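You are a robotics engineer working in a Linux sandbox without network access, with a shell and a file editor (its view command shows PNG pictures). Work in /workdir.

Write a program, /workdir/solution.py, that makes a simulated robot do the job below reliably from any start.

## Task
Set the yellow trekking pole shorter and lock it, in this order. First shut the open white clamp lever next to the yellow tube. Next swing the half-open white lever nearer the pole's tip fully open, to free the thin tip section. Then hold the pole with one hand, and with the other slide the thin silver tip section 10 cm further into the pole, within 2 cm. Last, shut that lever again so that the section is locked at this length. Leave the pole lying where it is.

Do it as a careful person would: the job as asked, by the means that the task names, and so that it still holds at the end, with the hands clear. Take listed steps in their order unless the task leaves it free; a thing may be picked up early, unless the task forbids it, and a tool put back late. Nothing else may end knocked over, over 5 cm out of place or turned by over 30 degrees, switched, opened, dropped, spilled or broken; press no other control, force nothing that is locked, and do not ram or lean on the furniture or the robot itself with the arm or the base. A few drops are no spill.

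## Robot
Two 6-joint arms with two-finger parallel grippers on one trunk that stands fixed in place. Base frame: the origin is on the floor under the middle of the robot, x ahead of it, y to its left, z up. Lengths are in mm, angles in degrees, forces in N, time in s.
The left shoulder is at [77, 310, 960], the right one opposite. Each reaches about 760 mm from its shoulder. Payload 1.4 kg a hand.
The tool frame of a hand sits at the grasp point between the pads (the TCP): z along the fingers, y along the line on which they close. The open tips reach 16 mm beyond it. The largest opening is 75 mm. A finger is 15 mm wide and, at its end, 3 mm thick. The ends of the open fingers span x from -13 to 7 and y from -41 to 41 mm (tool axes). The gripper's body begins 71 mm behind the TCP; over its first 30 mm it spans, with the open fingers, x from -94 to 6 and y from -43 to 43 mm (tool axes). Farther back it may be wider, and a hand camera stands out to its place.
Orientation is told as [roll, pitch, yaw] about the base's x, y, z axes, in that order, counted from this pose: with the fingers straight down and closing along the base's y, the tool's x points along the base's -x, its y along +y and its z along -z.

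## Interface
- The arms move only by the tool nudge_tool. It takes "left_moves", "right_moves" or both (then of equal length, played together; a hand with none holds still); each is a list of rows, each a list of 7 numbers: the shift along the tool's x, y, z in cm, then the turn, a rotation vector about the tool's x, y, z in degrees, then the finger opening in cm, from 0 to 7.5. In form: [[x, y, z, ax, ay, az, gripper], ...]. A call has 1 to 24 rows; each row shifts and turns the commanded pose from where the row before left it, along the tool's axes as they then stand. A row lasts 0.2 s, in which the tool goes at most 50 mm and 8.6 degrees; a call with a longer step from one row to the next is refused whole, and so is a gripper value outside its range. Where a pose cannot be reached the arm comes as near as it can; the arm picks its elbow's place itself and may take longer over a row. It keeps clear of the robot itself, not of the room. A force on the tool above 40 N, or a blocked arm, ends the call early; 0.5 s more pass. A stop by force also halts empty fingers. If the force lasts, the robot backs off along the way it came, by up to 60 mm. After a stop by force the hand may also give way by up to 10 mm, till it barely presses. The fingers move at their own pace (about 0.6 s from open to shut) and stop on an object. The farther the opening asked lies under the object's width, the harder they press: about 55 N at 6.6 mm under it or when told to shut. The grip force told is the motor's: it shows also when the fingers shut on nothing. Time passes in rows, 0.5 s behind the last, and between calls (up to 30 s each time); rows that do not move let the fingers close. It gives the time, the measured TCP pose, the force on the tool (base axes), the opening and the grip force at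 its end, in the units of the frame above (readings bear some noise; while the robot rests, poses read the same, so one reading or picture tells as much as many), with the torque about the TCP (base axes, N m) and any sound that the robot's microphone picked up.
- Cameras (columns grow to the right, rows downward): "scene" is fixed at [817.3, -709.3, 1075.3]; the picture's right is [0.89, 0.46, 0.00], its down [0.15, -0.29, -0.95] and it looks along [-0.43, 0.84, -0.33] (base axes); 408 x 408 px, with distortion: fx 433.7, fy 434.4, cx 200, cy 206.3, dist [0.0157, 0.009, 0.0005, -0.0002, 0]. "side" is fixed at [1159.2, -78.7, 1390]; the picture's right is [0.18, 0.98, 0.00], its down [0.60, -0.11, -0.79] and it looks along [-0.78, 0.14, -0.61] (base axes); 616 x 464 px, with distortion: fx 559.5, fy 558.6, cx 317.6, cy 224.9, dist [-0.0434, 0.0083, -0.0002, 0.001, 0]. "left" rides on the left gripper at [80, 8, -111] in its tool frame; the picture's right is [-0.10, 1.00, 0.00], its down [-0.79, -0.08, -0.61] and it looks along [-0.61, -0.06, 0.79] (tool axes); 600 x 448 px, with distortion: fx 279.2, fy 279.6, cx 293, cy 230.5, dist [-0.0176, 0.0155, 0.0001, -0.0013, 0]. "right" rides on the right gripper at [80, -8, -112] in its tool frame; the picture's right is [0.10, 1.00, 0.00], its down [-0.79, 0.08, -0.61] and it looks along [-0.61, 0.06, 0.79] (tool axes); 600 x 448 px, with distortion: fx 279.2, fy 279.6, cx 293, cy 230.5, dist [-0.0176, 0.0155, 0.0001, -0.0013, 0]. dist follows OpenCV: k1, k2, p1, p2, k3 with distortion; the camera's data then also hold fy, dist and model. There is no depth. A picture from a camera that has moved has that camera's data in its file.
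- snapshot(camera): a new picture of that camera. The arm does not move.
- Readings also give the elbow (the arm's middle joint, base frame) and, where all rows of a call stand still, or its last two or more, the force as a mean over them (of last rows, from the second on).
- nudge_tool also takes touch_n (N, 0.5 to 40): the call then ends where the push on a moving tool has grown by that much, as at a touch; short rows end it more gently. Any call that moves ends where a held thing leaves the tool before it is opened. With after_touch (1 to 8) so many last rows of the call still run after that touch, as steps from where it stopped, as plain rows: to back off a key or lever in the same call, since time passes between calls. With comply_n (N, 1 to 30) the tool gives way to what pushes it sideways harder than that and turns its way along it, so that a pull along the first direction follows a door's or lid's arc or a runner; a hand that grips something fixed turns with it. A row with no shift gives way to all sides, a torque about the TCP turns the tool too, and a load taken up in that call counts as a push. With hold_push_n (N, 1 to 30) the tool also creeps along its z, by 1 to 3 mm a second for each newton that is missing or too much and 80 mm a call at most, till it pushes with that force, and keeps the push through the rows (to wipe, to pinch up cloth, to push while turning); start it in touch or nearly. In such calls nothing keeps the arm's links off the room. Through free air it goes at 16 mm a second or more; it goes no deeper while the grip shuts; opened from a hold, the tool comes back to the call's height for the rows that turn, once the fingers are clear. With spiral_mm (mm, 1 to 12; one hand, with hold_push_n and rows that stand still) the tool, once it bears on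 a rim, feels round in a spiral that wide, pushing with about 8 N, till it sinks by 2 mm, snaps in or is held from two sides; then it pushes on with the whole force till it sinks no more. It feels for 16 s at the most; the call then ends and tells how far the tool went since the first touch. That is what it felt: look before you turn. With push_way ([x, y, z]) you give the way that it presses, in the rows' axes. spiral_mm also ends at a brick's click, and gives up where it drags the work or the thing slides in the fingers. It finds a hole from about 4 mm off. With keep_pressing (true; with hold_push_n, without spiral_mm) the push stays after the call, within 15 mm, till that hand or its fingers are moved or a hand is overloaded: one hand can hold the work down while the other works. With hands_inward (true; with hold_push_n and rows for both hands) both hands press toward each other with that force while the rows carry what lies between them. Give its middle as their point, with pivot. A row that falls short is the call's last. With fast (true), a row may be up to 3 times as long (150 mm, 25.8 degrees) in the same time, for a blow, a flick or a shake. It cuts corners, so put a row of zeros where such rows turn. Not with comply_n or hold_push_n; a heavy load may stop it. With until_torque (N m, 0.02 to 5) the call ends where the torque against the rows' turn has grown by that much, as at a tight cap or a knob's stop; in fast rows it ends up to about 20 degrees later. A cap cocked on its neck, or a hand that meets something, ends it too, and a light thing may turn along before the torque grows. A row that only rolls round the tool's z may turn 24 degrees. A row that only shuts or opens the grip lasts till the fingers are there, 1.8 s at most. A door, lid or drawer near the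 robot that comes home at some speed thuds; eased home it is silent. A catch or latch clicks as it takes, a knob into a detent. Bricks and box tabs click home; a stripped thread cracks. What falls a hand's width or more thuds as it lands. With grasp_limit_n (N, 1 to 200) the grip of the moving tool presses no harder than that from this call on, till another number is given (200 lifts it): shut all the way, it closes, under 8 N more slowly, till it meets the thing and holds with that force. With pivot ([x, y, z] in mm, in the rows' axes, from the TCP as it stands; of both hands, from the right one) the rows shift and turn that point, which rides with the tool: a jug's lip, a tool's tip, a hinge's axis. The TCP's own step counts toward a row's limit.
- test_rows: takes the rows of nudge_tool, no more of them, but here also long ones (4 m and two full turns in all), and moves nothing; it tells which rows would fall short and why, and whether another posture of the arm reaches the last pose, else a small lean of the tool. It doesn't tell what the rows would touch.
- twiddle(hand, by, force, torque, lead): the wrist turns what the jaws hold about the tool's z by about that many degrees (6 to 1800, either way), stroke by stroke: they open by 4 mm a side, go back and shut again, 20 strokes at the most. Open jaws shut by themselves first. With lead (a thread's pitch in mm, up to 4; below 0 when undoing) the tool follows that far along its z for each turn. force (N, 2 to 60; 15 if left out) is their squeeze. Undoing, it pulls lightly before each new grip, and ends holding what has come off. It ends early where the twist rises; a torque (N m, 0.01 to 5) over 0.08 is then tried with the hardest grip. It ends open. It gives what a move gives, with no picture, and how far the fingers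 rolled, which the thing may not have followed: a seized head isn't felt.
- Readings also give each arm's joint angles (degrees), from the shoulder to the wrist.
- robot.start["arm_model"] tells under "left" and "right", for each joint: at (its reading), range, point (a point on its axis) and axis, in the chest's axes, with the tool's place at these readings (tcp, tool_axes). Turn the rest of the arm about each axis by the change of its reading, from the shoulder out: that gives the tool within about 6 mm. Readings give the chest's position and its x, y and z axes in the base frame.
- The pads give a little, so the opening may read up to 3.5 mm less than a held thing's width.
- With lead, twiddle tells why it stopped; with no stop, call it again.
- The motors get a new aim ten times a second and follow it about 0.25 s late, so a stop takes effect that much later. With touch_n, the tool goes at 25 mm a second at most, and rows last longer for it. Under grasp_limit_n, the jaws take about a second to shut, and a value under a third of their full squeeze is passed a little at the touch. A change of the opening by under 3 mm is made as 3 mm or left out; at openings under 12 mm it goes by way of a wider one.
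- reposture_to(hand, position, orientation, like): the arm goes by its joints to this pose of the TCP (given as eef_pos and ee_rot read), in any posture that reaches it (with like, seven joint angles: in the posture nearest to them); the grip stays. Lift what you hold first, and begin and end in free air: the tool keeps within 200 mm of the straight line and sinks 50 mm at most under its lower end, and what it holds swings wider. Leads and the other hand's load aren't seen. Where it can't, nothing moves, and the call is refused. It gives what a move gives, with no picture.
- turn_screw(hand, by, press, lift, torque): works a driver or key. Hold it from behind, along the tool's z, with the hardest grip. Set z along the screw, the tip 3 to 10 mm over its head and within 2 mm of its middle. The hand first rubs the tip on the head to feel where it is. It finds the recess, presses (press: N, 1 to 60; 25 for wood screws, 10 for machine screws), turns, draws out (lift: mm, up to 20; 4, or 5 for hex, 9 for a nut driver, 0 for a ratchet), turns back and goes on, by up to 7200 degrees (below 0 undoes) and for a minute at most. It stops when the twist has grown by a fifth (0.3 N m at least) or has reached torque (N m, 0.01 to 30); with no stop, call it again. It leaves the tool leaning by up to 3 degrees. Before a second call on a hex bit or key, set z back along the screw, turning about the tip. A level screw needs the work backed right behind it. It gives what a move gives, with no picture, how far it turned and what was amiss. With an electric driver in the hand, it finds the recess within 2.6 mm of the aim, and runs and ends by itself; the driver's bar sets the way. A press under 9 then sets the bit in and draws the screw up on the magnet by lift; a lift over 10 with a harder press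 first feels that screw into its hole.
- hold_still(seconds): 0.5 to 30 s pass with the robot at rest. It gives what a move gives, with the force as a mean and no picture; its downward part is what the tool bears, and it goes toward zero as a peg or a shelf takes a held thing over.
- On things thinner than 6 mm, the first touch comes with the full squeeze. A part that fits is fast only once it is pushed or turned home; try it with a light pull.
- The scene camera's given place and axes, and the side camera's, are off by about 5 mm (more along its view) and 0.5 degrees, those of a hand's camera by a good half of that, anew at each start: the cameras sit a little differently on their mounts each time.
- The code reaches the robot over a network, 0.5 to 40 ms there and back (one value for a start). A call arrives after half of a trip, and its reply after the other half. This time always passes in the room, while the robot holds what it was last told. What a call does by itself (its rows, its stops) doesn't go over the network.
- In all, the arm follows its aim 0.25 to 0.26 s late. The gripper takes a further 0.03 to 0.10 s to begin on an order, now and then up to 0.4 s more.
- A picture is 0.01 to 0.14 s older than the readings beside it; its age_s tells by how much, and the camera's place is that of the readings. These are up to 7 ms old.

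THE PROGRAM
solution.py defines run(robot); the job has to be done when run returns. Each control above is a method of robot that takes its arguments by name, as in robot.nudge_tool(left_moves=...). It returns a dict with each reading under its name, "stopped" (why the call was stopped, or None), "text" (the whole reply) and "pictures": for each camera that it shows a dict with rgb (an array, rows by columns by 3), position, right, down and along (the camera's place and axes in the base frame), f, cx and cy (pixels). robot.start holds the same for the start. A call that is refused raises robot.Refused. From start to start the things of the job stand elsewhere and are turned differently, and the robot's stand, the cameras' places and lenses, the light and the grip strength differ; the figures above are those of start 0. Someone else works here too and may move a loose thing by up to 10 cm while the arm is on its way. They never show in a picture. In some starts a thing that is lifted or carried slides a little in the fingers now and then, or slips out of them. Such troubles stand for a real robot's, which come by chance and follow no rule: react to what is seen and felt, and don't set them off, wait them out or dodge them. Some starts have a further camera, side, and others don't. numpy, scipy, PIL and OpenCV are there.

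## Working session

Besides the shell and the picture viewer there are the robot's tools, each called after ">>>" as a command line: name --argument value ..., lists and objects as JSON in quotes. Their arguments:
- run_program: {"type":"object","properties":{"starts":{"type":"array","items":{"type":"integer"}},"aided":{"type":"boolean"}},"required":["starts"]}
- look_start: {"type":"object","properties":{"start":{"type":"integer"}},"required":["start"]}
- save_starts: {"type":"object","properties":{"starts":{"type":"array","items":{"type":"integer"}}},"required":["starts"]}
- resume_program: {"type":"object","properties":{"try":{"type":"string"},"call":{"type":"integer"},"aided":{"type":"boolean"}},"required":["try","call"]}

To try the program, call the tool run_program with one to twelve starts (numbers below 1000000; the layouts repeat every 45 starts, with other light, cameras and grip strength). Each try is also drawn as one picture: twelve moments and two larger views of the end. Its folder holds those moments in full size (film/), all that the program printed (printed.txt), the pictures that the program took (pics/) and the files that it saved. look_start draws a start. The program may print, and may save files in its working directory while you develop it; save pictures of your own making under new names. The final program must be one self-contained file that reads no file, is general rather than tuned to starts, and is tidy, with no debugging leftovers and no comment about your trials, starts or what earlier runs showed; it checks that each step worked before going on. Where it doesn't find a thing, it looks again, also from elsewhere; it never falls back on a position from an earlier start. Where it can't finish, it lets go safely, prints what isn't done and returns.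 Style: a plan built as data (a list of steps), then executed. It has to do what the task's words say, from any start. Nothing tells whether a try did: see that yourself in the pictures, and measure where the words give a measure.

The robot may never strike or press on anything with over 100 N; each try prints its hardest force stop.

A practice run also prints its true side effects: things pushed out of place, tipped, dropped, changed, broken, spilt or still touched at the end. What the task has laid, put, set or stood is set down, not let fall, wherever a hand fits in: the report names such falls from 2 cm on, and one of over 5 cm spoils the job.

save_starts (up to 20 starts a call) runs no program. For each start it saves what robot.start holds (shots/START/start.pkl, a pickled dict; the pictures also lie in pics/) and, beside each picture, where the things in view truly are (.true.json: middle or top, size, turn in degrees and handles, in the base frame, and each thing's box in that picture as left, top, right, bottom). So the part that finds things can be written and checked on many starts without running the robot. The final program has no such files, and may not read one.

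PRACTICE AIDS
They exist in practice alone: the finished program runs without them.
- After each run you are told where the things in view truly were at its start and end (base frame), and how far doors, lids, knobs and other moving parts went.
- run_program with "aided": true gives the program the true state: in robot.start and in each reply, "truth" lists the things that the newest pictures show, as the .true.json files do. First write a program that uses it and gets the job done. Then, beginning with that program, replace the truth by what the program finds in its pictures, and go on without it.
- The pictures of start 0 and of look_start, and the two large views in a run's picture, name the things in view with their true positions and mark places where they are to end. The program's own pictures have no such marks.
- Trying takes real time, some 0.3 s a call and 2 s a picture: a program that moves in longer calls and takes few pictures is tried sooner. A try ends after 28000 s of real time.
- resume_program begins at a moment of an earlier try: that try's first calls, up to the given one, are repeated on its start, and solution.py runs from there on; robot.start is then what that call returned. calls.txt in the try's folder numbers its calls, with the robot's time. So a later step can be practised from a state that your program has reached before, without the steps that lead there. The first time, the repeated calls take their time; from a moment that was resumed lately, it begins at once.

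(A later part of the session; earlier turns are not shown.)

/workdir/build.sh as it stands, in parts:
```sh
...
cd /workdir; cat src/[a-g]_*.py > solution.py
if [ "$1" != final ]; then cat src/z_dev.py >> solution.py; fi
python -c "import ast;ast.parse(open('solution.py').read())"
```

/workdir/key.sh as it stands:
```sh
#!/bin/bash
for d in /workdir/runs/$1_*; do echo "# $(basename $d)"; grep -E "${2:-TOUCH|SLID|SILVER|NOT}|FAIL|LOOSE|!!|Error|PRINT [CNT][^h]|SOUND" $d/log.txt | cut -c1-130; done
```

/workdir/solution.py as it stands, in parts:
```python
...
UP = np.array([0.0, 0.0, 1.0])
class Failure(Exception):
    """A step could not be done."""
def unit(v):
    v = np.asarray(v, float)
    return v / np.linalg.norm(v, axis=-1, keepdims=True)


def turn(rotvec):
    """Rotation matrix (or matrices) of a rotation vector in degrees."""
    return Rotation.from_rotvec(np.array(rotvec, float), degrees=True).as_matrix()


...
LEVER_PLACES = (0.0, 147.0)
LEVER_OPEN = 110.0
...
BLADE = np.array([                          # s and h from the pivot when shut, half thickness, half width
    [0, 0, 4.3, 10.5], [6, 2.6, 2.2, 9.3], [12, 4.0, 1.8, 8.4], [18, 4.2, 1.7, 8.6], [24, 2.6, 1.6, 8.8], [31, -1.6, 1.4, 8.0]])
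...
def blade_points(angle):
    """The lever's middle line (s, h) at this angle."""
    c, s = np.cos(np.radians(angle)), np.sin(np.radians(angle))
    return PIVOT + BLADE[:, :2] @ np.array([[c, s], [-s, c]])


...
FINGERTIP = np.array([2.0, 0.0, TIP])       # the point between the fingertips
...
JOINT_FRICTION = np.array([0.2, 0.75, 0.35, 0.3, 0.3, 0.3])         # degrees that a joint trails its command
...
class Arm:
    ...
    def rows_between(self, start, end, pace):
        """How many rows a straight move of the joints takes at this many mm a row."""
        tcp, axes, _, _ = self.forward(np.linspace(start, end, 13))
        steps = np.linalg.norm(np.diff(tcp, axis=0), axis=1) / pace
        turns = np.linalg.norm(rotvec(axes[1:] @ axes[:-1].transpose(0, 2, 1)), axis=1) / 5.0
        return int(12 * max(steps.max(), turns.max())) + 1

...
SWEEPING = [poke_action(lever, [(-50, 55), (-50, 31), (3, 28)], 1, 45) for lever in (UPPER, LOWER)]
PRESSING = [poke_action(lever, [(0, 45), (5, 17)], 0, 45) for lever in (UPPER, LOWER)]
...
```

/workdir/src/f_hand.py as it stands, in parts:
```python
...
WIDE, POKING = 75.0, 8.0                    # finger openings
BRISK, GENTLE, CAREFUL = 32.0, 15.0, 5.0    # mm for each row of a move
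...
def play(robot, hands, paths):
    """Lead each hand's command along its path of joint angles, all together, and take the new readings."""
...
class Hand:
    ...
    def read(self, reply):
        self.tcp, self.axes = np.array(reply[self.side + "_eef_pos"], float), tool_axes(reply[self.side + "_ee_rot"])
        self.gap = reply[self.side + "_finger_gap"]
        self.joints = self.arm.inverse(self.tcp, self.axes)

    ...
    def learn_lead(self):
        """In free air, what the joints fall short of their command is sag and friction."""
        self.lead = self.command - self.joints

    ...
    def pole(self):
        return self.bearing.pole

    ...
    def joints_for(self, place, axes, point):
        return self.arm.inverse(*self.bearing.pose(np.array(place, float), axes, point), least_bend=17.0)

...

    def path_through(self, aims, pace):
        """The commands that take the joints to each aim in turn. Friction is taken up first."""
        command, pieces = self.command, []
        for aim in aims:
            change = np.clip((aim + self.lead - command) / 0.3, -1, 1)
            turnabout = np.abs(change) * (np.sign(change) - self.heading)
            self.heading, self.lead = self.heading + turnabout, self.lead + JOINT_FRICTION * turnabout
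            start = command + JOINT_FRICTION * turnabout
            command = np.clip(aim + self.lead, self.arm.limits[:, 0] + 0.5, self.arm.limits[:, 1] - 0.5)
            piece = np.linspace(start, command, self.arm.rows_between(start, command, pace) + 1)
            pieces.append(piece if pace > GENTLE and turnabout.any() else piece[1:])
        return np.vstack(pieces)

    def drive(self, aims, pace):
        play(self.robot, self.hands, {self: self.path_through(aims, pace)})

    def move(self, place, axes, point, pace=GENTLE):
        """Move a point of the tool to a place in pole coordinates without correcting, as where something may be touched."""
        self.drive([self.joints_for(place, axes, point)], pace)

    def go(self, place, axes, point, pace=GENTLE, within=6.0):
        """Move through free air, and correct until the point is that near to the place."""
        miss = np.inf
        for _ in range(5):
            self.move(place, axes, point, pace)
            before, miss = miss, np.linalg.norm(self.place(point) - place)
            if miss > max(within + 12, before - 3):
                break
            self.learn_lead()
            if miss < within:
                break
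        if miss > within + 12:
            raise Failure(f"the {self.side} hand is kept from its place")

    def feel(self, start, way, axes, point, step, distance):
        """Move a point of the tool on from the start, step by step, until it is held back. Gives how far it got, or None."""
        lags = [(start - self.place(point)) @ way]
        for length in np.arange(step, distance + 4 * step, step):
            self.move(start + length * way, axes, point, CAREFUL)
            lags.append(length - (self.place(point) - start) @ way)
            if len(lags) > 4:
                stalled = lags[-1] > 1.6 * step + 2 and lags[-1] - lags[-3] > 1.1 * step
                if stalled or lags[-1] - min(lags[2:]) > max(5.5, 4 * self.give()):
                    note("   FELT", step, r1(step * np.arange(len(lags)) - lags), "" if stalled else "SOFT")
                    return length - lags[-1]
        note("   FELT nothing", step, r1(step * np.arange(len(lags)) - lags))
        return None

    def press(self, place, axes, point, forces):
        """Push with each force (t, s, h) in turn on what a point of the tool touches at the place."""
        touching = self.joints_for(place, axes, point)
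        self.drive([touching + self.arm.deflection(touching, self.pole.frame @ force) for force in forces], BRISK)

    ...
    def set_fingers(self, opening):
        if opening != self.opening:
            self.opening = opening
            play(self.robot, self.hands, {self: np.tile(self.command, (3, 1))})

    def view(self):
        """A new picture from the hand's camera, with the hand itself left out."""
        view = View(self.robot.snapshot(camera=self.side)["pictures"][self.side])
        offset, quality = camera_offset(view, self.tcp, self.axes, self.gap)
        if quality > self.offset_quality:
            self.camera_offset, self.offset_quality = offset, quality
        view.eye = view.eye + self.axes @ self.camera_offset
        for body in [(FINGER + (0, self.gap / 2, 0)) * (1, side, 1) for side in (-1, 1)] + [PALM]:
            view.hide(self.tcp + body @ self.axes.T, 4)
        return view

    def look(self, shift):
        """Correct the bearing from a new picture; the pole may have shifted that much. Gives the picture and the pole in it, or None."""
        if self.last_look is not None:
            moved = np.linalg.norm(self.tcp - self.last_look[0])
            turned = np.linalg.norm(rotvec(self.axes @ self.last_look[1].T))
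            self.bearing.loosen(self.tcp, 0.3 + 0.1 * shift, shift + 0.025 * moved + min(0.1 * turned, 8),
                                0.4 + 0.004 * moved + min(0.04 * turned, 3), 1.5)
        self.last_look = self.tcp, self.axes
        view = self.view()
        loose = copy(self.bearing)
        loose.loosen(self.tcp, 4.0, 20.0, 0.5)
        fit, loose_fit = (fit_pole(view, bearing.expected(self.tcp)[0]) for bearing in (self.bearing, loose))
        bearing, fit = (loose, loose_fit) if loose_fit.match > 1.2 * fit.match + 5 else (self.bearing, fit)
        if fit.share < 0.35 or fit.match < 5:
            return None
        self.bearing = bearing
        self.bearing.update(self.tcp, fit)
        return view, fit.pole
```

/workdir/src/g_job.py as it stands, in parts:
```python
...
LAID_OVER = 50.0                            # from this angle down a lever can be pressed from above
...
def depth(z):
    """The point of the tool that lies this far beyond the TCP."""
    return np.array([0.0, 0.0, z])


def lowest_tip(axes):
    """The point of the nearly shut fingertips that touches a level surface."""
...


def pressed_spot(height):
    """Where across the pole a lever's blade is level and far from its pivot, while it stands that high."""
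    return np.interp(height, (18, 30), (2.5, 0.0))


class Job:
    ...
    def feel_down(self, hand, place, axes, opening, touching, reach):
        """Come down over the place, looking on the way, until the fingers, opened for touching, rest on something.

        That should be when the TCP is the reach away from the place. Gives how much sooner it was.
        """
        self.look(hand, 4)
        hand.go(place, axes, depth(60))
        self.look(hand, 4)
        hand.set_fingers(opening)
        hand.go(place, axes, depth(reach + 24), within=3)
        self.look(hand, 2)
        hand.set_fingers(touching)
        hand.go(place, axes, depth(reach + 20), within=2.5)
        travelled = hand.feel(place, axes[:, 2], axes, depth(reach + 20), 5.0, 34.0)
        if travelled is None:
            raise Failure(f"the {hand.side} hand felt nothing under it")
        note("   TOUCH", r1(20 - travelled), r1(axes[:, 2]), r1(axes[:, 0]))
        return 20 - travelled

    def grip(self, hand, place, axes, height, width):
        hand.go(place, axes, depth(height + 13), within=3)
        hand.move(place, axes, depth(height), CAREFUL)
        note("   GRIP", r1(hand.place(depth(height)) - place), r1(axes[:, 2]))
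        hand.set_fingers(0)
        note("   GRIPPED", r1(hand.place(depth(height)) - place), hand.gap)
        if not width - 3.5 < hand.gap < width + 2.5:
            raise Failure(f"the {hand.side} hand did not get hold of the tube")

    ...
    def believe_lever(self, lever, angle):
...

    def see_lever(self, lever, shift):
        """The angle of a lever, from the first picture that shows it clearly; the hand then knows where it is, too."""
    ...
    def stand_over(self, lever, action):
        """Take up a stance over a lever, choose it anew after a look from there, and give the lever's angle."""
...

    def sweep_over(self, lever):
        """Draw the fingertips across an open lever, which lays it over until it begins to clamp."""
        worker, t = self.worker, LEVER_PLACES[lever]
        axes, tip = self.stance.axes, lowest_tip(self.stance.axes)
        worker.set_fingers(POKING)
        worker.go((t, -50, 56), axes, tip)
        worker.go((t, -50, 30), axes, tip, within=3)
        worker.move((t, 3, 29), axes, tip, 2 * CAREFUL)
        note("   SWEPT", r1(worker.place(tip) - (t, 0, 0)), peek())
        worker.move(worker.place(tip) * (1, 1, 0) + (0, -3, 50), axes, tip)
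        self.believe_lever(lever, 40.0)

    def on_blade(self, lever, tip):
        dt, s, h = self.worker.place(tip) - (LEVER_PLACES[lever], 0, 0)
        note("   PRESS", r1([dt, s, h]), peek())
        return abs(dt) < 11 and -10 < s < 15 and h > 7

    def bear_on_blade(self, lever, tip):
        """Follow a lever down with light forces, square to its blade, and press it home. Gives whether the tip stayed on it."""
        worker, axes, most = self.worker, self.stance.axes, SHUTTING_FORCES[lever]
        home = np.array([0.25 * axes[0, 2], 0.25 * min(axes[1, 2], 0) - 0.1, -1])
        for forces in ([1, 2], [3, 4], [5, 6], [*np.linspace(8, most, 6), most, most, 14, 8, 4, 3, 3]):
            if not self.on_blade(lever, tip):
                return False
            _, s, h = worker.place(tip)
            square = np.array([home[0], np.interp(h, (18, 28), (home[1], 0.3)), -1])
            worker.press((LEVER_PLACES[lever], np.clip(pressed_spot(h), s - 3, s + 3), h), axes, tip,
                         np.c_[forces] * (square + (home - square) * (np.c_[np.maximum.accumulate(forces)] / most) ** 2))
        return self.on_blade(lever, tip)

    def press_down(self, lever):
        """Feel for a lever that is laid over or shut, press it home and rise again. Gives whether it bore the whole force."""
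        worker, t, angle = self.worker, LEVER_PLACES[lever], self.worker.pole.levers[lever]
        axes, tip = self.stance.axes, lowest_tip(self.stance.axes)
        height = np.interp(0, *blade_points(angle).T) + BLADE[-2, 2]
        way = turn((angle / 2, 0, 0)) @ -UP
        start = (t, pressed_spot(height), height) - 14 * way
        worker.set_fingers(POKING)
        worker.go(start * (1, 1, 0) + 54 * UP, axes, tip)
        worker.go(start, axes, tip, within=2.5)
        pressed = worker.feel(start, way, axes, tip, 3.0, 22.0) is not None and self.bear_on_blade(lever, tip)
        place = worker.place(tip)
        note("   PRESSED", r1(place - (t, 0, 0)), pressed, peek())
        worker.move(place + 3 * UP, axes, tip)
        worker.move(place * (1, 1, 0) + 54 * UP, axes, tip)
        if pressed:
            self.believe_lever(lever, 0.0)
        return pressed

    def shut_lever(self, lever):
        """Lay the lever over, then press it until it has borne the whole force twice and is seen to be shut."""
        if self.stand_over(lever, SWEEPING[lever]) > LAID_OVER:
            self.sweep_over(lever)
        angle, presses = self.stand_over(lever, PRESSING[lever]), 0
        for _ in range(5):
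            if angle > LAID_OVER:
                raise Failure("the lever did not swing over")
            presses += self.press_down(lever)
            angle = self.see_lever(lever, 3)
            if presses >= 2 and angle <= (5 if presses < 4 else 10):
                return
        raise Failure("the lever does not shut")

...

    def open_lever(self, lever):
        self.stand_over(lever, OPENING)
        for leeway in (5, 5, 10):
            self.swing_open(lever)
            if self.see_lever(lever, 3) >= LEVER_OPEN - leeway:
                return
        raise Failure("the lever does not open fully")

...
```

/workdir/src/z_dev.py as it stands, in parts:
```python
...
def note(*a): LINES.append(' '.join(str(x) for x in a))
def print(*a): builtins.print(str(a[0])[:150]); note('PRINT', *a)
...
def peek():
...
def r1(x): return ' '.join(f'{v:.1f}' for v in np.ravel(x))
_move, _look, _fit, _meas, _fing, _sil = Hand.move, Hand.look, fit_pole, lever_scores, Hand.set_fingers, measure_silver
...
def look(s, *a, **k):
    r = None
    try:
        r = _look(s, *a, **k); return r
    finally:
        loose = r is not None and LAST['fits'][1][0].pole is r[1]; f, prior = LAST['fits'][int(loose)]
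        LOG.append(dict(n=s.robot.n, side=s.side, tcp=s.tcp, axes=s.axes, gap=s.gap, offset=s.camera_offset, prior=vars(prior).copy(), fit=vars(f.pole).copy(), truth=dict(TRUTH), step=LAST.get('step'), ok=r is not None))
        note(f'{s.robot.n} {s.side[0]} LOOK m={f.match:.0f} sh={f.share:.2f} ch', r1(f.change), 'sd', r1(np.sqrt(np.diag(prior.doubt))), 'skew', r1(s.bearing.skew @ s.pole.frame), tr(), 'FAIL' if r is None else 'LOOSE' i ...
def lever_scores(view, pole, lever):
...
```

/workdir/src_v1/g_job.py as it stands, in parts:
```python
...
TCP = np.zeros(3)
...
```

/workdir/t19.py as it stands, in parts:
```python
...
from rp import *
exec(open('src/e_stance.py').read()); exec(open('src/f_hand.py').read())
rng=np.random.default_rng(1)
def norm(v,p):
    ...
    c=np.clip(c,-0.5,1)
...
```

```bash
cd /workdir && python - <<'E'
p='src/f_hand.py'; s=open(p).read()
old=s[s.index("    def path_through("):s.index("    def feel(")]
new='''    def path_through(self, aims, pace):
        """The commands that take the joints to each aim in turn. Friction is taken up first, and a quick move eases out."""
        command, pieces = self.command, []
        for aim in aims:
            change = np.clip((aim + self.lead - command) / 0.3, -1, 1)
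            turnabout = np.abs(change) * (np.sign(change) - self.heading)
            self.heading, self.lead = self.heading + turnabout, self.lead + JOINT_FRICTION * turnabout
            start = command + JOINT_FRICTION * turnabout
            command = np.clip(aim + self.lead, self.arm.limits[:, 0] + 0.5, self.arm.limits[:, 1] - 0.5)
            rows = self.arm.rows_between(start, command, pace)
            eased = pace >= GENTLE and len(aims) == 1
            left = np.linspace(1, 0, max(2 * rows, 4) + 1) ** 2 if eased else np.linspace(1, 0, rows + 1)
            pieces.append(command + np.outer(left if turnabout.any() else left[1:], start - command))
        return np.vstack(pieces)

    def drive(self, aims, pace):
        play(self.robot, self.hands, {self: self.path_through(aims, pace)})

    def move(self, place, axes, point, pace=GENTLE):
        """Move a point of the tool to a place in pole coordinates without correcting, as where something may be touched."""
        self.drive([self.joints_for(place, axes, point)], pace)

    def go(self, place, axes, point, pace=GENTLE, within=6.0):
        """Move through free air, and correct until the point is that near to the place."""
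        miss = np.inf
        for _ in range(5):
            self.move(place, axes, point, pace)
            before, miss = miss, self.place(point) - place
            if np.linalg.norm(miss) > within + 12 and np.linalg.norm(miss - before) < 6:
                break
            self.learn_lead()
            if np.linalg.norm(miss) < within:
                break
        if np.linalg.norm(miss) > within + 12:
            raise Failure(f"the {self.side} hand is kept from its place")

    def trace(self, places, axes, point):
        """Lead a point on from the first place through the others, against light resistance, making up for sideways drift."""
        places, drift = np.array(places, float), np.zeros(3)
        for place, way in zip(places[1:], unit(np.diff(places, axis=0))):
            self.move(place - drift, axes, point, CAREFUL)
            miss = self.place(point) - place
            drift += 0.7 * (miss - way * (miss @ way))

'''
s=s.replace(old,new)
s=s.replace("        if quality > self.offset_quality:","        if quality > self.offset_quality and self.gap > 30:")
open(p,'w').write(s)

p='src/g_job.py'; s=open(p).read()
s=s.replace('''        hand.move(place, axes, depth(height), CAREFUL)
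''','''        hand.trace(place - np.outer(height + np.array([13, 6, 0]), axes[:, 2]), axes, TCP)
''')
old=s[s.index("    def sweep_over("):s.index("    def on_blade(")]
new='''    def poise(self, place, tip):
        """Bring the nearly shut fingertips down to a place close by a lever, and set them right by a look from there."""
        worker, axes = self.worker, self.stance.axes
        worker.set_fingers(POKING)
        worker.go((*place[:2], 58), axes, tip)
        worker.go(place, axes, tip, within=4)
        self.look(worker, 3)
        if np.linalg.norm(worker.place(tip) - place) > 2.5:
            worker.go(place, axes, tip, within=2.5)

    def sweep_over(self, lever):
        """Draw the fingertips across an open lever, which lays it over until it begins to clamp."""
        worker, t = self.worker, LEVER_PLACES[lever]
        axes, tip = self.stance.axes, lowest_tip(self.stance.axes)
        stroke = np.linspace((t, -52, 30), (t, 3, 29), 6)
        self.poise(stroke[0], tip)
        worker.trace(stroke, axes, tip)
        note("   SWEPT", r1(worker.place(tip) - (t, 0, 0)), peek())
        worker.move(worker.place(tip) * (1, 1, 0) + (0, -3, 52), axes, tip)
        self.believe_lever(lever, 40.0)

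'''
s=s.replace(old,new)
old=s[s.index("    def on_blade("):s.index("    def bear_on_blade(")]
new='''    def on_blade(self, lever, tip, leeway):
        dt, s, h = self.worker.place(tip) - (LEVER_PLACES[lever], 0, 0)
        note("   PRESS", r1([dt, s, h]), peek())
        return max(abs(dt), abs(s - 2)) < leeway and h > 7

'''
s=s.replace(old,new)
s=s.replace("            if not self.on_blade(lever, tip):\n","            if not self.on_blade(lever, tip, 6 if forces[0] == 1 else 10):\n")
s=s.replace("        return self.on_blade(lever, tip)\n","        return self.on_blade(lever, tip, 12)\n")
s=s.replace('''        worker.set_fingers(POKING)
        worker.go(start * (1, 1, 0) + 54 * UP, axes, tip)
        worker.go(start, axes, tip, within=2.5)
        pressed = worker.feel(start, way, axes, tip, 3.0, 22.0) is not None and self.bear_on_blade(lever, tip)
''','''        self.poise(start, tip)
        met = worker.feel(start, way, axes, tip, 3.0, 22.0) is not None
        self.look(worker, 2)
        pressed = met and self.bear_on_blade(lever, tip)
''')
old=s[s.index("    def shut_lever("):s.index("    def open_lever(")]
new='''    def lay_over(self, lever):
        angle = self.stand_over(lever, SWEEPING[lever])
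        for _ in range(3):
            if angle > LAID_OVER:
                self.sweep_over(lever)
                angle = self.see_lever(lever, 3)

    def shut_lever(self, lever):
        """Lay the lever over, then press it until it has borne the whole force twice and is seen to be shut."""
        self.lay_over(lever)
        angle, presses = self.stand_over(lever, PRESSING[lever]), 0
        for _ in range(7):
            if angle > LAID_OVER + 5:
                raise Failure("the lever does not swing over")
            presses += self.press_down(lever)
            angle = self.see_lever(lever, 3)
            if presses >= 2 and angle <= (5 if presses < 4 else 10):
                return
        raise Failure("the lever does not shut")

    def swing_open(self, lever):
        """Reach under the end of a half-open lever and push it back lightly against its stop."""
        worker, t, axes = self.worker, LEVER_PLACES[lever], self.stance.axes
        stroke = [(t, s, h) for s, h in ((26, 26), (15, 25), (4, 25), (-10, 30), (-22, 31))]
        self.poise(stroke[0], FINGERTIP)
        worker.trace(stroke, axes, FINGERTIP)
        note("   OPEN", r1(worker.place(FINGERTIP) - (t, 0, 0)), r1(axes[:, 0]), peek())
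        worker.press((t, worker.place(FINGERTIP)[1], 30), axes, FINGERTIP, np.outer([1, 2, 3, 4, 5, 5], (0, -1, 0.1)))
        note("   OPEN", r1(worker.place(FINGERTIP) - (t, 0, 0)), peek())
        worker.move((t, -4, 36), axes, FINGERTIP)
        worker.move((t, 0, 60), axes, FINGERTIP)
        self.believe_lever(lever, LEVER_OPEN)

'''
s=s.replace(old,new)
open(p,'w').write(s)
p='src/z_dev.py'; s=open(p).read()
s=s.replace("""LOOK m={f.match:.0f}""","""LOOK{"-c" if s.gap < 12 else ""} m={f.match:.0f}""").replace("""        note(f'{s.robot.n} {s.side[0]} LOOK""","""        note(f'{s.robot.n} {s.side[0]} LOOK""")
s=s.replace("        r = _look(s, *a, **k); return r","        was = s.place(FINGERTIP); r = _look(s, *a, **k); return r")
s=s.replace("'ch', r1(f.change)","'ch', r1(f.change)").replace("""sh={f.share:.2f} ch', r1(f.change), 'sd', r1(np.sqrt(np.diag(prior.doubt))),""","""sh={f.share:.2f} jump', r1(s.place(FINGERTIP) - was), 'sd', r1(np.sqrt(np.diag(prior.doubt))[:3]),""")
open(p,'w').write(s)
E
./build.sh && echo 'PEEK = True' >> solution.py; grep -n "LOOK" src/z_dev.py | cut -c1-250
```

```text
46:        note(f'{s.robot.n} {s.side[0]} LOOK{"-c" if s.gap < 12 else ""} m={f.match:.0f} sh={f.share:.2f} jump', r1(s.place(FINGERTIP) - was), 'sd', r1(np.sqrt(np.diag(prior.doubt))[:3]), 'skew', r1(s.bearing.skew @ s.pole.frame), tr(), 'FAIL' if r
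```

>>> run_program --starts '[70,91,48]' --aided true

```text
start 70: the program ran to its end; ended at 676 s after 388 calls; force stops 0; side effects: none; picture: runs/025_start70/film.png
truly, at the start (base frame, mm): pole eight upper lever middle [580.0, -15.0, 742.0], turned to 110.0 degrees (shut 0.0, open 110.0); pole eight lower lever middle [478.0, 91.0, 741.0], turned to 60.0 degrees (shut 0.0, open 110.0); number eight trekking pole middle [718.0, -198.0, 729.0], turned 131.0 degrees; pole eight lower section middle [442.0, 111.0, 720.0], slid to 200.0 (shut 0.0, open 330.0); pole eight middle section middle [585.0, -51.0, 721.0], slid to 100.0 (shut 0.0, open 340.0)
truly, at the end (base frame, mm): pole eight upper lever middle [574.0, -25.0, 734.0], turned to -0.0 degrees (shut 0.0, open 110.0); pole eight lower lever middle [480.0, 88.0, 734.0], turned to -0.0 degrees (shut 0.0, open 110.0); number eight trekking pole middle [716.0, -204.0, 729.0], turned 130.0 degrees; pole eight lower section middle [509.0, 40.0, 721.0], slid to 106.0 (shut 0.0, open 330.0); pole eight middle section middle [587.0, -54.0, 721.0], slid to 100.0 (shut 0.0, open 340.0); pole eight upper thumb nut middle [581.0, -20.0, 711.0], turned to 360.0 degrees (shut 0.0, open 540.0); wrist strap middle [717.0, -333.0, 715.0]; tool drawer middle [689.0, -35.0, 593.0], slid to 0.0 (shut 0.0, open 300.0); wrist strap middle [673.0, -407.0, 716.0]; wrist strap middle [752.0, -423.0, 730.0]; wrist strap middle [848.0, -367.0, 726.0]; wrist strap middle [629.0, -468.0, 716.0]; wrist strap middle [701.0, -482.0, 730.0]; wrist strap middle [553.0, -489.0, 715.0]; wrist strap middle [692.0, -581.0, 729.0]; number one trekking pole middle [926.0, -537.0, 732.0], turned -43.0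 degrees
truly, parts that move: pole eight upper lever turns from 0 (shut) to 110 (open) degrees: 110 at the start, -0 to 110 on the way, -0 at the end; pole eight lower lever turns from 0 (shut) to 110 (open) degrees: 60 at the start, -0 to 110 on the way, -0 at the end; pole eight lower section slides from 0 (shut) to 330 (open) mm: 200 at the start, 106 to 200 on the way, 106 at the end; pole eight middle section slides from 0 (shut) to 340 (open) mm: 100 at the start, 100 to 100 on the way, 100 at the end; tool drawer slides from 0 (shut) to 300 (open) mm: 0 at the start, 0 to 0 on the way, 0 at the end; pole eight lower thumb nut turns from 0 (shut) to 540 (open) degrees: 360 at the start, 360 to 360 on the way, 360 at the end; pole eight upper thumb nut turns from 0 (shut) to 540 (open) degrees: 360 at the start, 360 to 360 on the way, 360 at the end; spares drawer slides from 0 (shut) to 300 (open) mm: 0 at the start, 0 to 0 on the way, 0 at the end
Could not slide the tip section in: the fingers did not meet the tip section
Could not slide the tip section in: the left hand felt nothing under it
The pole is set shorter and locked.

start 91: the program ran to its end; ended at 498 s after 349 calls; force stops 0; side effects: none; picture: runs/025_start91/film.png
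truly, at the start (base frame, mm): pole eight upper lever middle [670.0, -15.0, 742.0], turned to 110.0 degrees (shut 0.0, open 110.0); pole eight lower lever middle [670.0, 132.0, 742.0], turned to 60.0 degrees (shut 0.0, open 110.0); number eight trekking pole middle [642.0, -243.0, 729.0], turned 87.0 degrees; pole eight lower section middle [659.0, 171.0, 721.0], slid to 200.0 (shut 0.0, open 330.0); wrist strap middle [630.0, -452.0, 727.0]
truly, at the end (base frame, mm): pole eight upper lever middle [654.0, -17.0, 735.0], turned to -0.0 degrees (shut 0.0, open 110.0); pole eight lower lever middle [663.0, 130.0, 734.0], turned to -0.0 degrees (shut 0.0, open 110.0); number eight trekking pole middle [636.0, -245.0, 729.0], turned 87.0 degrees; pole eight lower section middle [651.0, 77.0, 721.0], slid to 107.8 (shut 0.0, open 330.0); number one trekking pole middle [775.0, 184.0, 732.0], turned 92.0 degrees; number two trekking pole middle [815.0, 187.0, 732.0], turned 92.0 degrees; pole one middle section middle [769.0, 309.0, 726.0], slid to 27.0 (shut 0.0, open 340.0); pole one lower section middle [768.0, 325.0, 726.0], slid to -0.0 (shut 0.0, open 330.0); pole two middle section middle [809.0, 292.0, 726.0], slid to 0.0 (shut 0.0, open 340.0); pole eight middle section middle [645.0, -47.0, 722.0], slid to 100.2 (shut 0.0, open 340.0); wrist strap middle [621.0, -454.0, 726.0]; pole two lower section middle [808.0, 308.0, 726.0], slid to 0.0 (shut 0.0, open 330.0); pole eight upper thumb nut middle [663.0, -18.0, 711.0], turned to 360.0 degrees (shut 0.0, open 540.0); number three trekking pole middle [852.0, 192.0, 733.0], turned 92.0 degrees; wrist strap middle [779.0, -107.0, 715.0]; tool drawer middle [588.0, -338.0, 593.0], slid to 0.0 (shut 0.0,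 open 300.0)
truly, parts that move: pole eight upper lever turns from 0 (shut) to 110 (open) degrees: 110 at the start, -0 to 110 on the way, -0 at the end; pole eight lower lever turns from 0 (shut) to 110 (open) degrees: 60 at the start, -0 to 110 on the way, -0 at the end; pole eight lower section slides from 0 (shut) to 330 (open) mm: 200 at the start, 107.8 to 200 on the way, 107.8 at the end; pole eight middle section slides from 0 (shut) to 340 (open) mm: 100 at the start, 100 to 100.2 on the way, 100.2 at the end; tool drawer slides from 0 (shut) to 300 (open) mm: 0 at the start, 0 to 0 on the way, 0 at the end; pole one middle section slides from 0 (shut) to 340 (open) mm: 27 at the start, 27 to 27 on the way, 27 at the end; pole one lower section slides from 0 (shut) to 330 (open) mm: -0 at the start, -0 to -0 on the way, -0 at the end; pole two middle section slides from 0 (shut) to 340 (open) mm: 0 at the start, 0 to 0 on the way, 0 at the end
The pole is set shorter and locked.

start 48: the program ran to its end; ended at 401 s after 258 calls; force stops 0; side effects: none; picture: runs/025_start48/film.png
truly, at the start (base frame, mm): pole eight upper lever middle [495.0, -137.0, 737.0], turned to 110.0 degrees (shut 0.0, open 110.0); pole eight lower lever middle [472.0, 8.0, 734.0], turned to 60.0 degrees (shut 0.0, open 110.0); number eight trekking pole middle [502.0, -367.0, 726.0], turned 96.0 degrees; pole eight lower section middle [455.0, 44.0, 713.0], slid to 200.0 (shut 0.0, open 330.0); pole eight middle section middle [479.0, -170.0, 717.0], slid to 100.0 (shut 0.0, open 340.0); pole eight lower thumb nut middle [476.0, 7.0, 704.0], turned to 360.0 degrees (shut 0.0, open 540.0)
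truly, at the end (base frame, mm): pole eight upper lever middle [485.0, -138.0, 730.0], turned to -0.0 degrees (shut 0.0, open 110.0); pole eight lower lever middle [471.0, 8.0, 727.0], turned to -0.0 degrees (shut 0.0, open 110.0); number eight trekking pole middle [501.0, -367.0, 726.0], turned 95.0 degrees; pole eight lower section middle [468.0, -51.0, 715.0], slid to 103.7 (shut 0.0, open 330.0); pole eight lower thumb nut middle [480.0, 8.0, 704.0], turned to 360.0 degrees (shut 0.0, open 540.0); pole eight middle section middle [480.0, -170.0, 717.0], slid to 100.0 (shut 0.0, open 340.0); tool drawer middle [562.0, -312.0, 593.0], slid to 0.0 (shut 0.0, open 300.0); wrist strap middle [522.0, -575.0, 727.0]; wrist strap middle [371.0, -543.0, 715.0]; pole eight upper thumb nut middle [493.0, -139.0, 706.0], turned to 360.0 degrees (shut 0.0, open 540.0); wrist strap middle [288.0, -564.0, 716.0]; wrist strap middle [332.0, -631.0, 730.0]; wrist strap middle [214.0, -576.0, 716.0]; wrist strap middle [254.0, -636.0, 730.0]; wrist strap middle [145.0, -537.0, 715.0]
truly, parts that move: pole eight upper lever turns from 0 (shut) to 110 (open) degrees: 110 at the start, -0 to 110 on the way, -0 at the end; pole eight lower lever turns from 0 (shut) to 110 (open) degrees: 60 at the start, -0 to 110 on the way, -0 at the end; pole eight lower section slides from 0 (shut) to 330 (open) mm: 200 at the start, 103.7 to 200 on the way, 103.7 at the end; pole eight middle section slides from 0 (shut) to 340 (open) mm: 100 at the start, 100 to 100 on the way, 100 at the end; pole eight lower thumb nut turns from 0 (shut) to 540 (open) degrees: 360 at the start, 360 to 360 on the way, 360 at the end; tool drawer slides from 0 (shut) to 300 (open) mm: 0 at the start, 0 to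 0 on the way, 0 at the end; pole eight upper thumb nut turns from 0 (shut) to 540 (open) degrees: 360 at the start, 360 to 360 on the way, 360 at the end; new lock lever handle turns from 0 (shut) to 110 (open) degrees: 110 at the start, 110 to 110 on the way, 110 at the end
The pole is set shorter and locked.
```

```bash
cd /workdir && ./key.sh 025 "LOOK-c|PRESSED|FELT|SWEPT|OPEN|TOUCH|GRIP " | sed 's/ sd .* \[/ [/' | cut -c1-90
```

```text
# 025_start48
   FELT 5.0 -1.8 4.1 4.2 4.6 4.8 
   TOUCH 15.2 0.0 0.0 -1.0 -1.0 0.0 0.0
   GRIP -0.3 -0.2 1.7 0.0 0.0 -1.0
39 l LOOK-c m=36 sh=0.29 jump 0.0 0.0 0.0 [110 60 200 100] FAIL
   SWEPT -0.1 -6.3 30.6 [46 60 200 100]
57 l LOOK-c m=69 sh=0.68 jump 2.9 -3.2 1.1 [45 60 200 100] 
   FELT 3.0 -0.1 -0.4 3.9 6.1 8.9 9.8 10.9 
66 l LOOK-c m=68 sh=0.73 jump 0.2 -1.2 -0.8 [44 60 200 100] 
   PRESSED 0.3 7.6 17.7 True [-0 60 200 100]
85 l LOOK-c m=77 sh=0.82 jump 1.7 -2.0 -0.9 [-0 60 200 100] 
   FELT 3.0 1.1 3.0 6.4 8.0 10.1 13.5 13.6 13.5 
94 l LOOK-c m=65 sh=0.69 jump 0.8 -0.3 0.3 [-0 60 200 100] 
   PRESSED 0.2 2.6 18.5 True [-0 60 200 100]
117 l LOOK-c m=37 sh=0.81 jump 4.2 -3.5 -1.5 [-0 60 200 100] 
   OPEN 0.7 -13.2 29.5 -0.7 0.6 -0.3 [-0 110 200 100]
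   OPEN -0.7 -29.3 34.2 [-0 110 200 100]
   FELT 5.0 -0.7 5.7 11.5 15.8 19.6 19.8 20.3 20.7 
   TOUCH -0.7 -0.1 0.0 -1.0 1.0 0.0 -0.1
   GRIP -0.3 -1.2 1.0 -0.1 0.0 -1.0
182 l LOOK-c m=8 sh=0.69 jump 1.9 -0.6 -1.2 [-0 110 104 100] 
   SWEPT -1.9 -9.6 32.8 [-0 40 104 100]
200 l LOOK-c m=70 sh=0.68 jump 0.4 -0.7 -0.4 [-0 40 104 100] 
   FELT 3.0 -0.3 2.9 5.1 7.4 8.8 9.3 10.7 
207 l LOOK-c m=72 sh=0.68 jump 0.3 -0.4 0.0 [-0 34 104 100] 
   PRESSED 0.9 7.8 18.8 True [-0 -0 104 100]
226 l LOOK-c m=73 sh=0.68 jump -2.7 1.0 -1.4 [-0 -0 104 100] 
   FELT 3.0 0.2 0.9 2.4 7.2 11.4 14.5 14.5 14.8 15.0 
236 l LOOK-c m=63 sh=0.63 jump -0.1 -0.5 0.7 [-0 -0 104 100] 
   PRESSED -1.3 1.2 18.4 True [-0 -0 104 100]
# 025_start70
   FELT 5.0 2.0 1.8 7.5 11.9 13.2 14.1 
   TOUCH 5.9 -0.3 -0.4 -0.9 -1.0 0.1 0.3
   GRIP 0.9 1.8 2.5 -0.3 -0.4 -0.9
34 l LOOK-c m=34 sh=0.71 jump -0.2 -4.1 1.2 [110 60 200 100] 
   SWEPT -1.6 -5.4 31.9 [42 60 200 100]
55 l LOOK-c m=34 sh=0.84 jump 1.2 -3.4 -0.7 [42 60 200 100] 
   FELT 3.0 1.5 -1.4 3.5 6.1 8.7 13.2 15.1 15.9 16.5 
65 l LOOK-c m=32 sh=0.83 jump 1.0 -1.3 0.6 [40 60 200 100] 
   PRESSED 0.3 4.0 18.4 True [-0 60 200 100]
85 l LOOK-c m=21 sh=0.83 jump 2.5 -3.3 0.2 [-0 60 200 100] 
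   FELT 3.0 0.3 2.5 7.0 10.1 13.6 13.9 14.0 14.6 14.9 
95 l LOOK-c m=11 sh=0.82 jump -0.5 0.3 0.6 [-0 60 200 100] 
   PRESSED -4.6 0.9 17.8 True [-0 60 200 100]
122 l LOOK-c m=55 sh=0.73 jump -2.1 3.7 1.5 [-0 60 200 100] 
   OPEN 0.2 -20.3 29.1 0.3 -1.0 -0.0 [-0 107 200 100]
   OPEN -1.0 -31.6 33.0 [-0 110 200 100]
   FELT 5.0 0.4 5.0 10.9 14.9 19.9 21.1 23.2 27.7 32.7 37.0 SOFT
   TOUCH -17.0 -0.1 0.0 -1.0 1.0 0.0 -0.1
PRINT Could not slide the tip section in: the fingers did not meet the tip section
   FELT 5.0 0.2 4.1 8.1 10.1 11.5 12.6 
   TOUCH 7.4 -0.3 -0.4 -0.9 -1.0 0.1 0.3
   GRIP 0.4 0.5 3.2 -0.3 -0.4 -0.9
   FELT nothing 5.0 0.3 4.5 9.3 14.6 18.7 19.5 22.9 27.4 31.7 36.6 41.7
PRINT Could not slide the tip section in: the left hand felt nothing under it
   FELT 5.0 1.8 3.3 9.1 13.6 16.7 18.2 19.5 
   TOUCH 0.5 -0.3 -0.4 -0.9 -1.0 0.1 0.3
   GRIP -0.0 0.1 2.0 -0.3 -0.4 -0.9
   FELT 5.0 0.7 4.0 9.7 15.1 19.4 24.8 26.6 27.1 SOFT
   TOUCH -7.1 0.0 0.1 -1.0 1.0 0.0 0.0
   GRIP -0.3 -0.1 -0.3 0.0 0.1 -1.0
307 l LOOK-c m=39 sh=0.65 jump -1.7 5.7 -0.1 [-0 110 106 100] 
   SWEPT 0.4 -4.1 30.2 [-0 39 106 100]
328 l LOOK-c m=63 sh=0.73 jump -1.0 3.5 0.4 [-0 39 106 100] 
   FELT 3.0 0.6 3.6 6.5 9.1 9.8 10.1 10.9 
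336 l LOOK-c m=60 sh=0.76 jump 1.2 -2.4 -0.2 [-0 38 106 100] 
   PRESSED 4.8 5.1 16.7 True [-0 -0 106 100]
355 l LOOK-c m=54 sh=0.73 jump -0.4 3.2 -1.1 [-0 -0 106 100] 
   FELT 3.0 1.7 3.1 6.2 7.6 10.6 14.0 16.6 18.5 18.8 19.0 
366 l LOOK-c m=47 sh=0.75 jump 0.1 -0.1 0.5 [-0 -0 106 100] 
   PRESSED -1.0 1.3 15.6 True [-0 -0 106 100]
# 025_start91
   FELT 5.0 1.2 4.0 6.7 9.5 10.6 12.1 
   TOUCH 7.9 0.1 -0.3 -0.9 1.0 0.0 0.1
   GRIP -0.6 0.3 1.6 0.1 -0.3 -0.9
38 l LOOK-c m=8 sh=0.47 jump 0.1 -4.7 1.7 [110 60 200 100] 
   SWEPT -0.4 0.6 31.9 [44 60 200 100]
57 l LOOK-c m=29 sh=0.84 jump 3.2 -1.2 2.3 [44 60 200 100] 
   FELT 3.0 1.2 4.3 4.7 9.5 10.6 12.7 13.0 13.1 
66 l LOOK-c m=22 sh=0.71 jump 0.6 -1.0 -0.2 [43 60 200 100] 
   PRESSED 1.8 3.8 16.8 True [-0 60 200 100]
86 l LOOK-c m=4 sh=0.77 jump 0.0 0.0 0.0 [-0 60 200 100] FAIL
   FELT 3.0 -0.5 3.3 4.6 10.4 15.7 16.5 16.4 16.5 16.6 
95 l LOOK-c m=14 sh=0.71 jump 1.8 -3.5 1.3 [-0 60 200 100] 
   PRESSED -0.5 -3.4 16.8 True [-0 60 200 100]
119 l LOOK-c m=31 sh=0.81 jump 4.3 -1.5 1.8 [-0 60 200 100] 
   OPEN -0.8 -17.0 28.5 0.9 -0.3 -0.0 [-0 102 200 100]
   OPEN 0.9 -24.6 37.4 [-0 110 200 100]
   FELT 5.0 0.1 5.5 9.1 14.3 18.2 19.5 20.1 21.0 
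   TOUCH -1.0 -0.1 -0.4 -0.9 1.0 -0.0 -0.1
   GRIP 0.5 0.7 3.5 -0.1 -0.4 -0.9
191 l LOOK-c m=33 sh=0.81 jump -4.2 0.5 0.1 [-0 110 108 100] 
   SWEPT -0.5 -3.6 33.9 [-0 45 108 100]
212 l LOOK-c m=22 sh=0.82 jump 2.0 -0.3 -0.1 [-0 45 108 100] 
   FELT 3.0 -1.0 2.6 6.2 8.9 12.7 13.3 13.4 13.3 
220 l LOOK-c m=22 sh=0.93 jump 1.4 -0.4 -0.2 [-0 44 108 100] 
   PRESSED 1.3 -4.6 31.8 False [-0 44 108 100]
231 l LOOK-c m=22 sh=0.97 jump 1.7 0.4 -0.6 [-0 44 108 100] 
   FELT 3.0 -0.6 6.0 10.1 13.5 13.7 13.8 14.2 14.1 
239 l LOOK-c m=21 sh=0.91 jump 0.4 -0.6 0.3 [-0 43 108 100] 
   PRESSED -0.4 -5.7 31.0 False [-0 43 108 100]
250 l LOOK-c m=22 sh=0.77 jump 1.7 -0.2 -0.0 [-0 43 108 100] 
   FELT 3.0 -0.3 6.9 7.4 9.8 12.7 13.0 12.9 12.6 
258 l LOOK-c m=21 sh=0.96 jump 0.1 0.1 -0.2 [-0 42 108 100] 
   PRESSED -0.6 -5.1 30.5 False [-0 42 108 100]
269 l LOOK-c m=22 sh=0.91 jump 1.5 0.4 0.2 [-0 42 108 100] 
   FELT 3.0 -1.7 7.8 11.2 10.8 12.6 12.8 12.6 12.7 
277 l LOOK-c m=21 sh=0.93 jump 0.0 -0.0 0.1 [-0 42 108 100] 
   PRESSED -0.8 -5.5 30.7 False [-0 42 108 100]
290 l LOOK-c m=22 sh=0.97 jump 2.0 1.1 -1.4 [-0 42 108 100] 
   FELT 3.0 -1.7 -1.6 2.2 6.3 9.2 11.8 14.0 14.0 
299 l LOOK-c m=21 sh=0.95 jump -0.4 -0.6 1.1 [-0 42 108 100] 
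   PRESSED 0.2 9.6 14.5 True [-0 -0 108 100]
319 l LOOK-c m=-0 sh=0.86 jump 0.0 0.0 0.0 [-0 -0 108 100] FAIL
   FELT 3.0 0.5 2.6 5.5 9.3 11.4 11.8 14.9 14.7 15.2 
328 l LOOK-c m=9 sh=0.86 jump 1.2 -0.3 0.7 [-0 -0 108 100] 
   PRESSED 1.3 1.2 17.6 True [-0 -0 108 100]
```

```bash
cd /workdir && grep -B17 "TOUCH -17" runs/025_start70/log.txt | cut -d'|' -f1-4 | cut -c1-130; grep -B13 "PRESSED -0.4 -5.7" runs/025_start91/log.txt | cut -d'|' -f1,2,5 | cut -c1-130;  grep -A1 "GRIPPED" runs/025_start70/log.txt | head -3; grep -m1 -A3 "== shut the upper" runs/025_start70/log.txt | cut -c1-150
```

```text
  141 l to 332.0 0.0 0.0 | at 333.0 1.4 0.5 | F -1.3 0.4 1.2 | o -152.2 10.3 11.1 
142 l LOOK m=26 sh=0.79 jump -0.4 0.5 0.6 sd 5.2 7.4 7.3 skew 2.4 -3.4 -0.2 [-0 110 200 100] 
  143 l fingers 38 -> 37.6
  144 l to 332.0 0.0 0.0 | at 332.4 -0.7 0.3 | F -0.3 1.1 1.9 | o -152.2 10.3 11.1 
145 l LOOK m=25 sh=0.78 jump -0.1 -0.1 0.2 sd 3.7 5.4 5.4 skew 2.5 -3.4 -0.1 [-0 110 200 100] 
  146 l fingers 8 -> 7.4
  147 l to 332.0 0.0 0.0 | at 331.5 0.1 -0.4 | F 0.3 -0.1 1.0 | o -152.2 10.3 11.1 
  148 l to 331.5 0.0 -5.0 | at 330.7 0.1 -4.9 | F 1.1 0.7 2.5 | o -152.3 10.4 11.2 
  149 l to 331.0 0.0 -9.9 | at 331.7 0.9 -11.0 | F 1.5 0.6 2.6 | o -152.3 10.4 11.2 
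  150 l to 330.4 0.0 -14.9 | at 330.9 0.3 -14.9 | F 0.1 0.8 1.3 | o -152.3 10.4 11.2 
  151 l to 329.9 0.0 -19.9 | at 330.5 0.1 -19.9 | F 2.4 -0.8 1.9 | o -152.2 10.5 11.2 
  152 l to 329.4 0.0 -24.9 | at 330.1 0.1 -21.0 | F 3.8 1.1 8.1 | o -152.2 10.5 11.1 
  153 l to 328.9 0.0 -29.8 | at 330.1 -0.4 -23.1 | F 3.3 1.4 8.9 | o -152.4 10.5 12.1 
  154 l to 328.3 0.0 -34.8 | at 330.5 0.4 -27.6 | F 2.6 0.2 9.1 | o -152.7 10.1 14.1 
  155 l to 327.8 0.0 -39.8 | at 330.6 0.5 -32.8 | F 2.6 1.2 10.3 | o -152.6 9.8 16.2 
  156 l to 327.3 0.0 -44.8 | at 330.8 0.7 -37.1 | F 3.3 0.8 10.1 | o -152.7 9.2 17.8 
   FELT 5.0 0.4 5.0 10.9 14.9 19.9 21.1 23.2 27.7 32.7 37.0 SOFT
   TOUCH -17.0 -0.1 0.0 -1.0 1.0 0.0 -0.1
  229 l to 147.0 -5.4 58.0 | at 146.9 -5.1 61.7 | dq 0.3 1.0 -0.9 0.6 0.5 0.4
  230 l to 147.0 -5.4 45.9 | at 146.7 -5.7 47.2 | dq 0.3 1.0 -0.5 -0.4 0.5 0.2
231 l LOOK-c m=22 sh=0.97 jump 1.7 0.4 -0.6 sd 5.0 5.6 5.5 skew 3.2 0.9 0.7 [-0 44 108 100] 
  232 l to 147.0 -4.2 43.1 | at 146.6 -4.1 39.9 | dq 0.1 0.5 0.4 -0.3 0.2 0.1
  233 l to 147.0 -3.1 40.3 | at 147.4 -2.2 36.3 | dq 0.2 0.5 0.5 -0.6 0.3 0.2
  234 l to 147.0 -1.9 37.6 | at 147.1 -0.6 33.2 | dq 0.1 0.5 0.3 -0.4 0.2 0.2
  235 l to 147.0 -0.8 34.8 | at 146.9 -1.7 32.6 | dq 0.2 0.5 0.5 -0.1 0.0 0.2
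  236 l to 147.0 0.4 32.0 | at 146.6 -2.5 32.1 | dq 0.2 0.5 1.0 -0.2 -0.0 0.3
  237 l to 147.0 1.5 29.3 | at 146.3 -3.8 31.1 | dq 0.2 0.5 0.9 0.5 -0.0 0.3
  238 l to 147.0 2.7 26.5 | at 146.2 -5.1 30.8 | dq 0.3 0.6 1.0 0.9 -0.1 0.4
   FELT 3.0 -0.6 6.0 10.1 13.5 13.7 13.8 14.2 14.1 
239 l LOOK-c m=21 sh=0.91 jump 0.4 -0.6 0.3 sd 2.8 4.0 4.5 skew 3.3 1.0 0.8 [-0 43 108 100] 
   PRESS -0.4 -5.7 31.0 [-0 43 108 100]
   PRESSED -0.4 -5.7 31.0 False [-0 43 108 100]
   GRIPPED 0.9 1.2 2.1 18.7
== shut the upper lever 26
--
== shut the upper lever 26
   STANCE 0.0 c 3.8 x -0.2 0.9 0.3 z -0.7 0.1 -0.7
  27 l to 0.0 -10.0 105.0 | at 0.7 -9.3 100.8 | F -6.2 -2.8 -1.4 | o -152.5 9.8 11.6 | dq -0.3 -1.0 0.7 -0.8 -0.9 0.3
28 l LOOK m=51 sh=0.85 jump 4.0 -2.1 -13.4 sd 15.7 15.8 14.4 skew -0.3 -2.4 -0.1 [110 60 200 100] 
```

```bash
cd /workdir && cat > t32.py <<'E'
import glob,re,numpy as np,sys
rows=[]
for f in sorted(glob.glob('runs/019*/log.txt')+glob.glob('runs/02[0125]*/log.txt')):
    L=open(f).read().split('\n')
    for i,x in enumerate(L):
        if 'FELT' in x:
            v=[float(k) for k in re.findall(r'-?\d+\.\d',x)]; step=v[0]; reach=np.array(v[1:]); n=len(reach)-1
            M=[y for y in L[max(0,i-n):i] if ' to ' in y]
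            if len(M)!=n: continue
            P=[[np.array([float(k) for k in re.findall(r'-?\d+\.\d',part)]) for part in y.split('|')] for y in M]
            way=P[-1][0]-P[0][0]; way/=np.linalg.norm(way)
            F=np.array([-p[2]@way for p in P]); lag=step*np.arange(1,n+1)-reach[1:]; o=np.array([np.linalg.norm(p[3]-P[0][3]) for p in P])
            rows.append((f[5:16],step,F,lag,o))
sel=[r for r in rows if r[1]==5]
for r in sel[::3]: print(r[0],'F',np.round(r[2]).astype(int),'lag',np.round(r[3]).astype(int),'o%.1f'%r[4][-1])
print('other-hand motion before last 3 steps:',np.percentile([r[4][:-3].max() for r in rows if len(r[4])>3],(50,90,95,100)).round(1))
E
python t32.py
```

```text
019_start27 F [ 3  2  5  8 10] lag [ 2  1  2  7 12] o0.2
019_start47 F [ 7  4  5  8  4 10] lag [ 3  1  2  3  8 12] o0.1
019_start63 F [4 0 2 4 6] lag [ 2  2  3  8 12] o0.2
019_start69 F [ 6 -2  5  7 14 12] lag [ 1  0  2  4  8 12] o0.1
019_start69 F [ 6  6  7  9 14 16] lag [ 0  0 -1  3  7 12] o0.2
019_start89 F [ 4  4  0  9  7 10] lag [ 0  0 -1  1  6 10] o0.1
020_start46 F [ 6  6  4  4  0 10] lag [ 6  4  4  4  8 12] o0.1
020_start48 F [2 4 5 7] lag [ 3  3  8 12] o0.1
020_start62 F [ 1  2  1  2  4  7 11] lag [-1  0  0  0  5  9 14] o0.1
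020_start69 F [-1  4  5  6  9] lag [ 0  1  4  8 13] o0.1
020_start70 F [-1  5  7 12 12] lag [ 4  4  6 10 14] o0.2
020_start70 F [2 1 1 2 3 3 5 9] lag [ 2  2  2  2  2  3  7 11] o0.2
020_start71 F [ 1  3  6 10 13] lag [-1  0  4  8 13] o0.0
021_start48 F [2 6 8 9] lag [ 1  4  9 14] o0.2
021_start62 F [0 3 4 8 5] lag [-2  0  4  8 13] o0.2
021_start69 F [1 4 5 7] lag [ 0  1  6 10] o0.4
021_start70 F [ 8  6  9  7 13 10] lag [ 5  1  3  6 10 14] o0.3
021_start70 F [ 6  7  8 15 14] lag [ 1  2  5  9 13] o0.1
022_start48 F [2 2 2 3 3 4 7] lag [ 3  2  3  1  3  8 13] o0.1
022_start69 F [0 2 2 5] lag [ 4  3  6 10] o0.2
022_start70 F [ 7  5 12  9 13 14] lag [ 0  0  2  6 10 14] o0.2
022_start91 F [ 4  6  0  7  9 10] lag [ 0  0  2  6 10 14] o0.2
022_start91 F [ 1  5  6 10 11] lag [ 0  1  5  9 13] o0.1
025_start48 F [1 3 3 3 5 8 9] lag [-1 -2 -1  0  5 10 14] o1.1
025_start70 F [ 7  7  7 11 15] lag [ 1  2  5  8 12] o0.1
025_start70 F [2 0 3 2 1 4 7] lag [1 0 0 1 0 3 8] o0.0
other-hand motion before last 3 steps: [0.  0.1 0.3 3.8]
```

```bash
cd /workdir && python - <<'E'
p='src/f_hand.py'; s=open(p).read()
old=s[s.index("    def feel("):s.index("    def press(")]
new='''    def feel(self, place, axes, point, distance):
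        """Move the tool along its fingers, from having the point at the place, until it is held back. Gives how far it got.

        A pole that overhangs the table tips rather than stopping the hand; then it lifts the other one.
        """
        way, other = axes[:, 2], next(hand for hand in self.hands if hand is not self)
        lags, other_tcp = [], other.tcp
        for length in np.arange(CAREFUL, distance, CAREFUL):
            self.move(place + length * way, axes, point, CAREFUL)
            lags.append(length - (self.place(point) - place) @ way)
            stalled = len(lags) > 3 and lags[-1] > 10 and lags[-1] - lags[-3] > 5.5
            if stalled or np.linalg.norm(other.tcp - other_tcp) > 0.9:
                note("   FELT", r1(5 + 5 * np.arange(len(lags)) - lags), "" if stalled else "LIFT")
                return length - lags[-1]
        note("   FELT nothing", r1(5 + 5 * np.arange(len(lags)) - lags))
        raise Failure(f"the {self.side} hand felt nothing under it")

'''
s=s.replace(old,new)
s=s.replace("        if fit.share < 0.35 or fit.match < 5:","        if fit.share < (0.35 if fit.match > 5 else 0.65):")
open(p,'w').write(s)

p='src/g_job.py'; s=open(p).read()
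s=s.replace('''        travelled = hand.feel(place, axes[:, 2], axes, depth(reach + 20), 5.0, 34.0)
        if travelled is None:
            raise Failure(f"the {hand.side} hand felt nothing under it")
''','''        travelled = hand.feel(place, axes, depth(reach + 20), 52.0)
''')
old=s[s.index("    def press_down("):s.index("    def lay_over(")]
new='''    def press_down(self, lever):
        """Come down on a lever that is laid over or shut, press it home and rise. Gives whether it bore the whole force."""
        worker, t, angle = self.worker, LEVER_PLACES[lever], self.worker.pole.levers[lever]
        axes, tip = self.stance.axes, lowest_tip(self.stance.axes)
        height = np.interp(0, *blade_points(angle).T) + BLADE[-2, 2]
        stroke = (t, pressed_spot(height), height) + np.outer((14, 9, 4, -1), turn((angle / 2, 0, 0)) @ UP)
        self.poise(stroke[0], tip)
        worker.trace(stroke, axes, tip)
        self.look(worker, 2)
        pressed = self.bear_on_blade(lever, tip)
        place = worker.place(tip)
        note("   PRESSED", r1(place - (t, 0, 0)), pressed, peek())
        worker.move(place + 3 * UP, axes, tip, CAREFUL)
        worker.move(place * (1, 1, 0) + 54 * UP, axes, tip)
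        if pressed:
            self.believe_lever(lever, 0.0)
        return pressed

'''
s=s.replace(old,new)
s=s.replace("return np.interp(height, (18, 30), (2.5, 0.0))","return np.interp(height, (18, 26, 33), (2.5, 0.5, 2.0))")
s=s.replace("max(abs(dt), abs(s - 2)) < leeway","max(abs(dt), abs(s - 1)) < leeway").replace("6 if forces[0] == 1 else 10","7 if forces[0] == 1 else 10")
open(p,'w').write(s)
E
./build.sh && echo 'PEEK = True' >> solution.py
```

```text
(no output)
```

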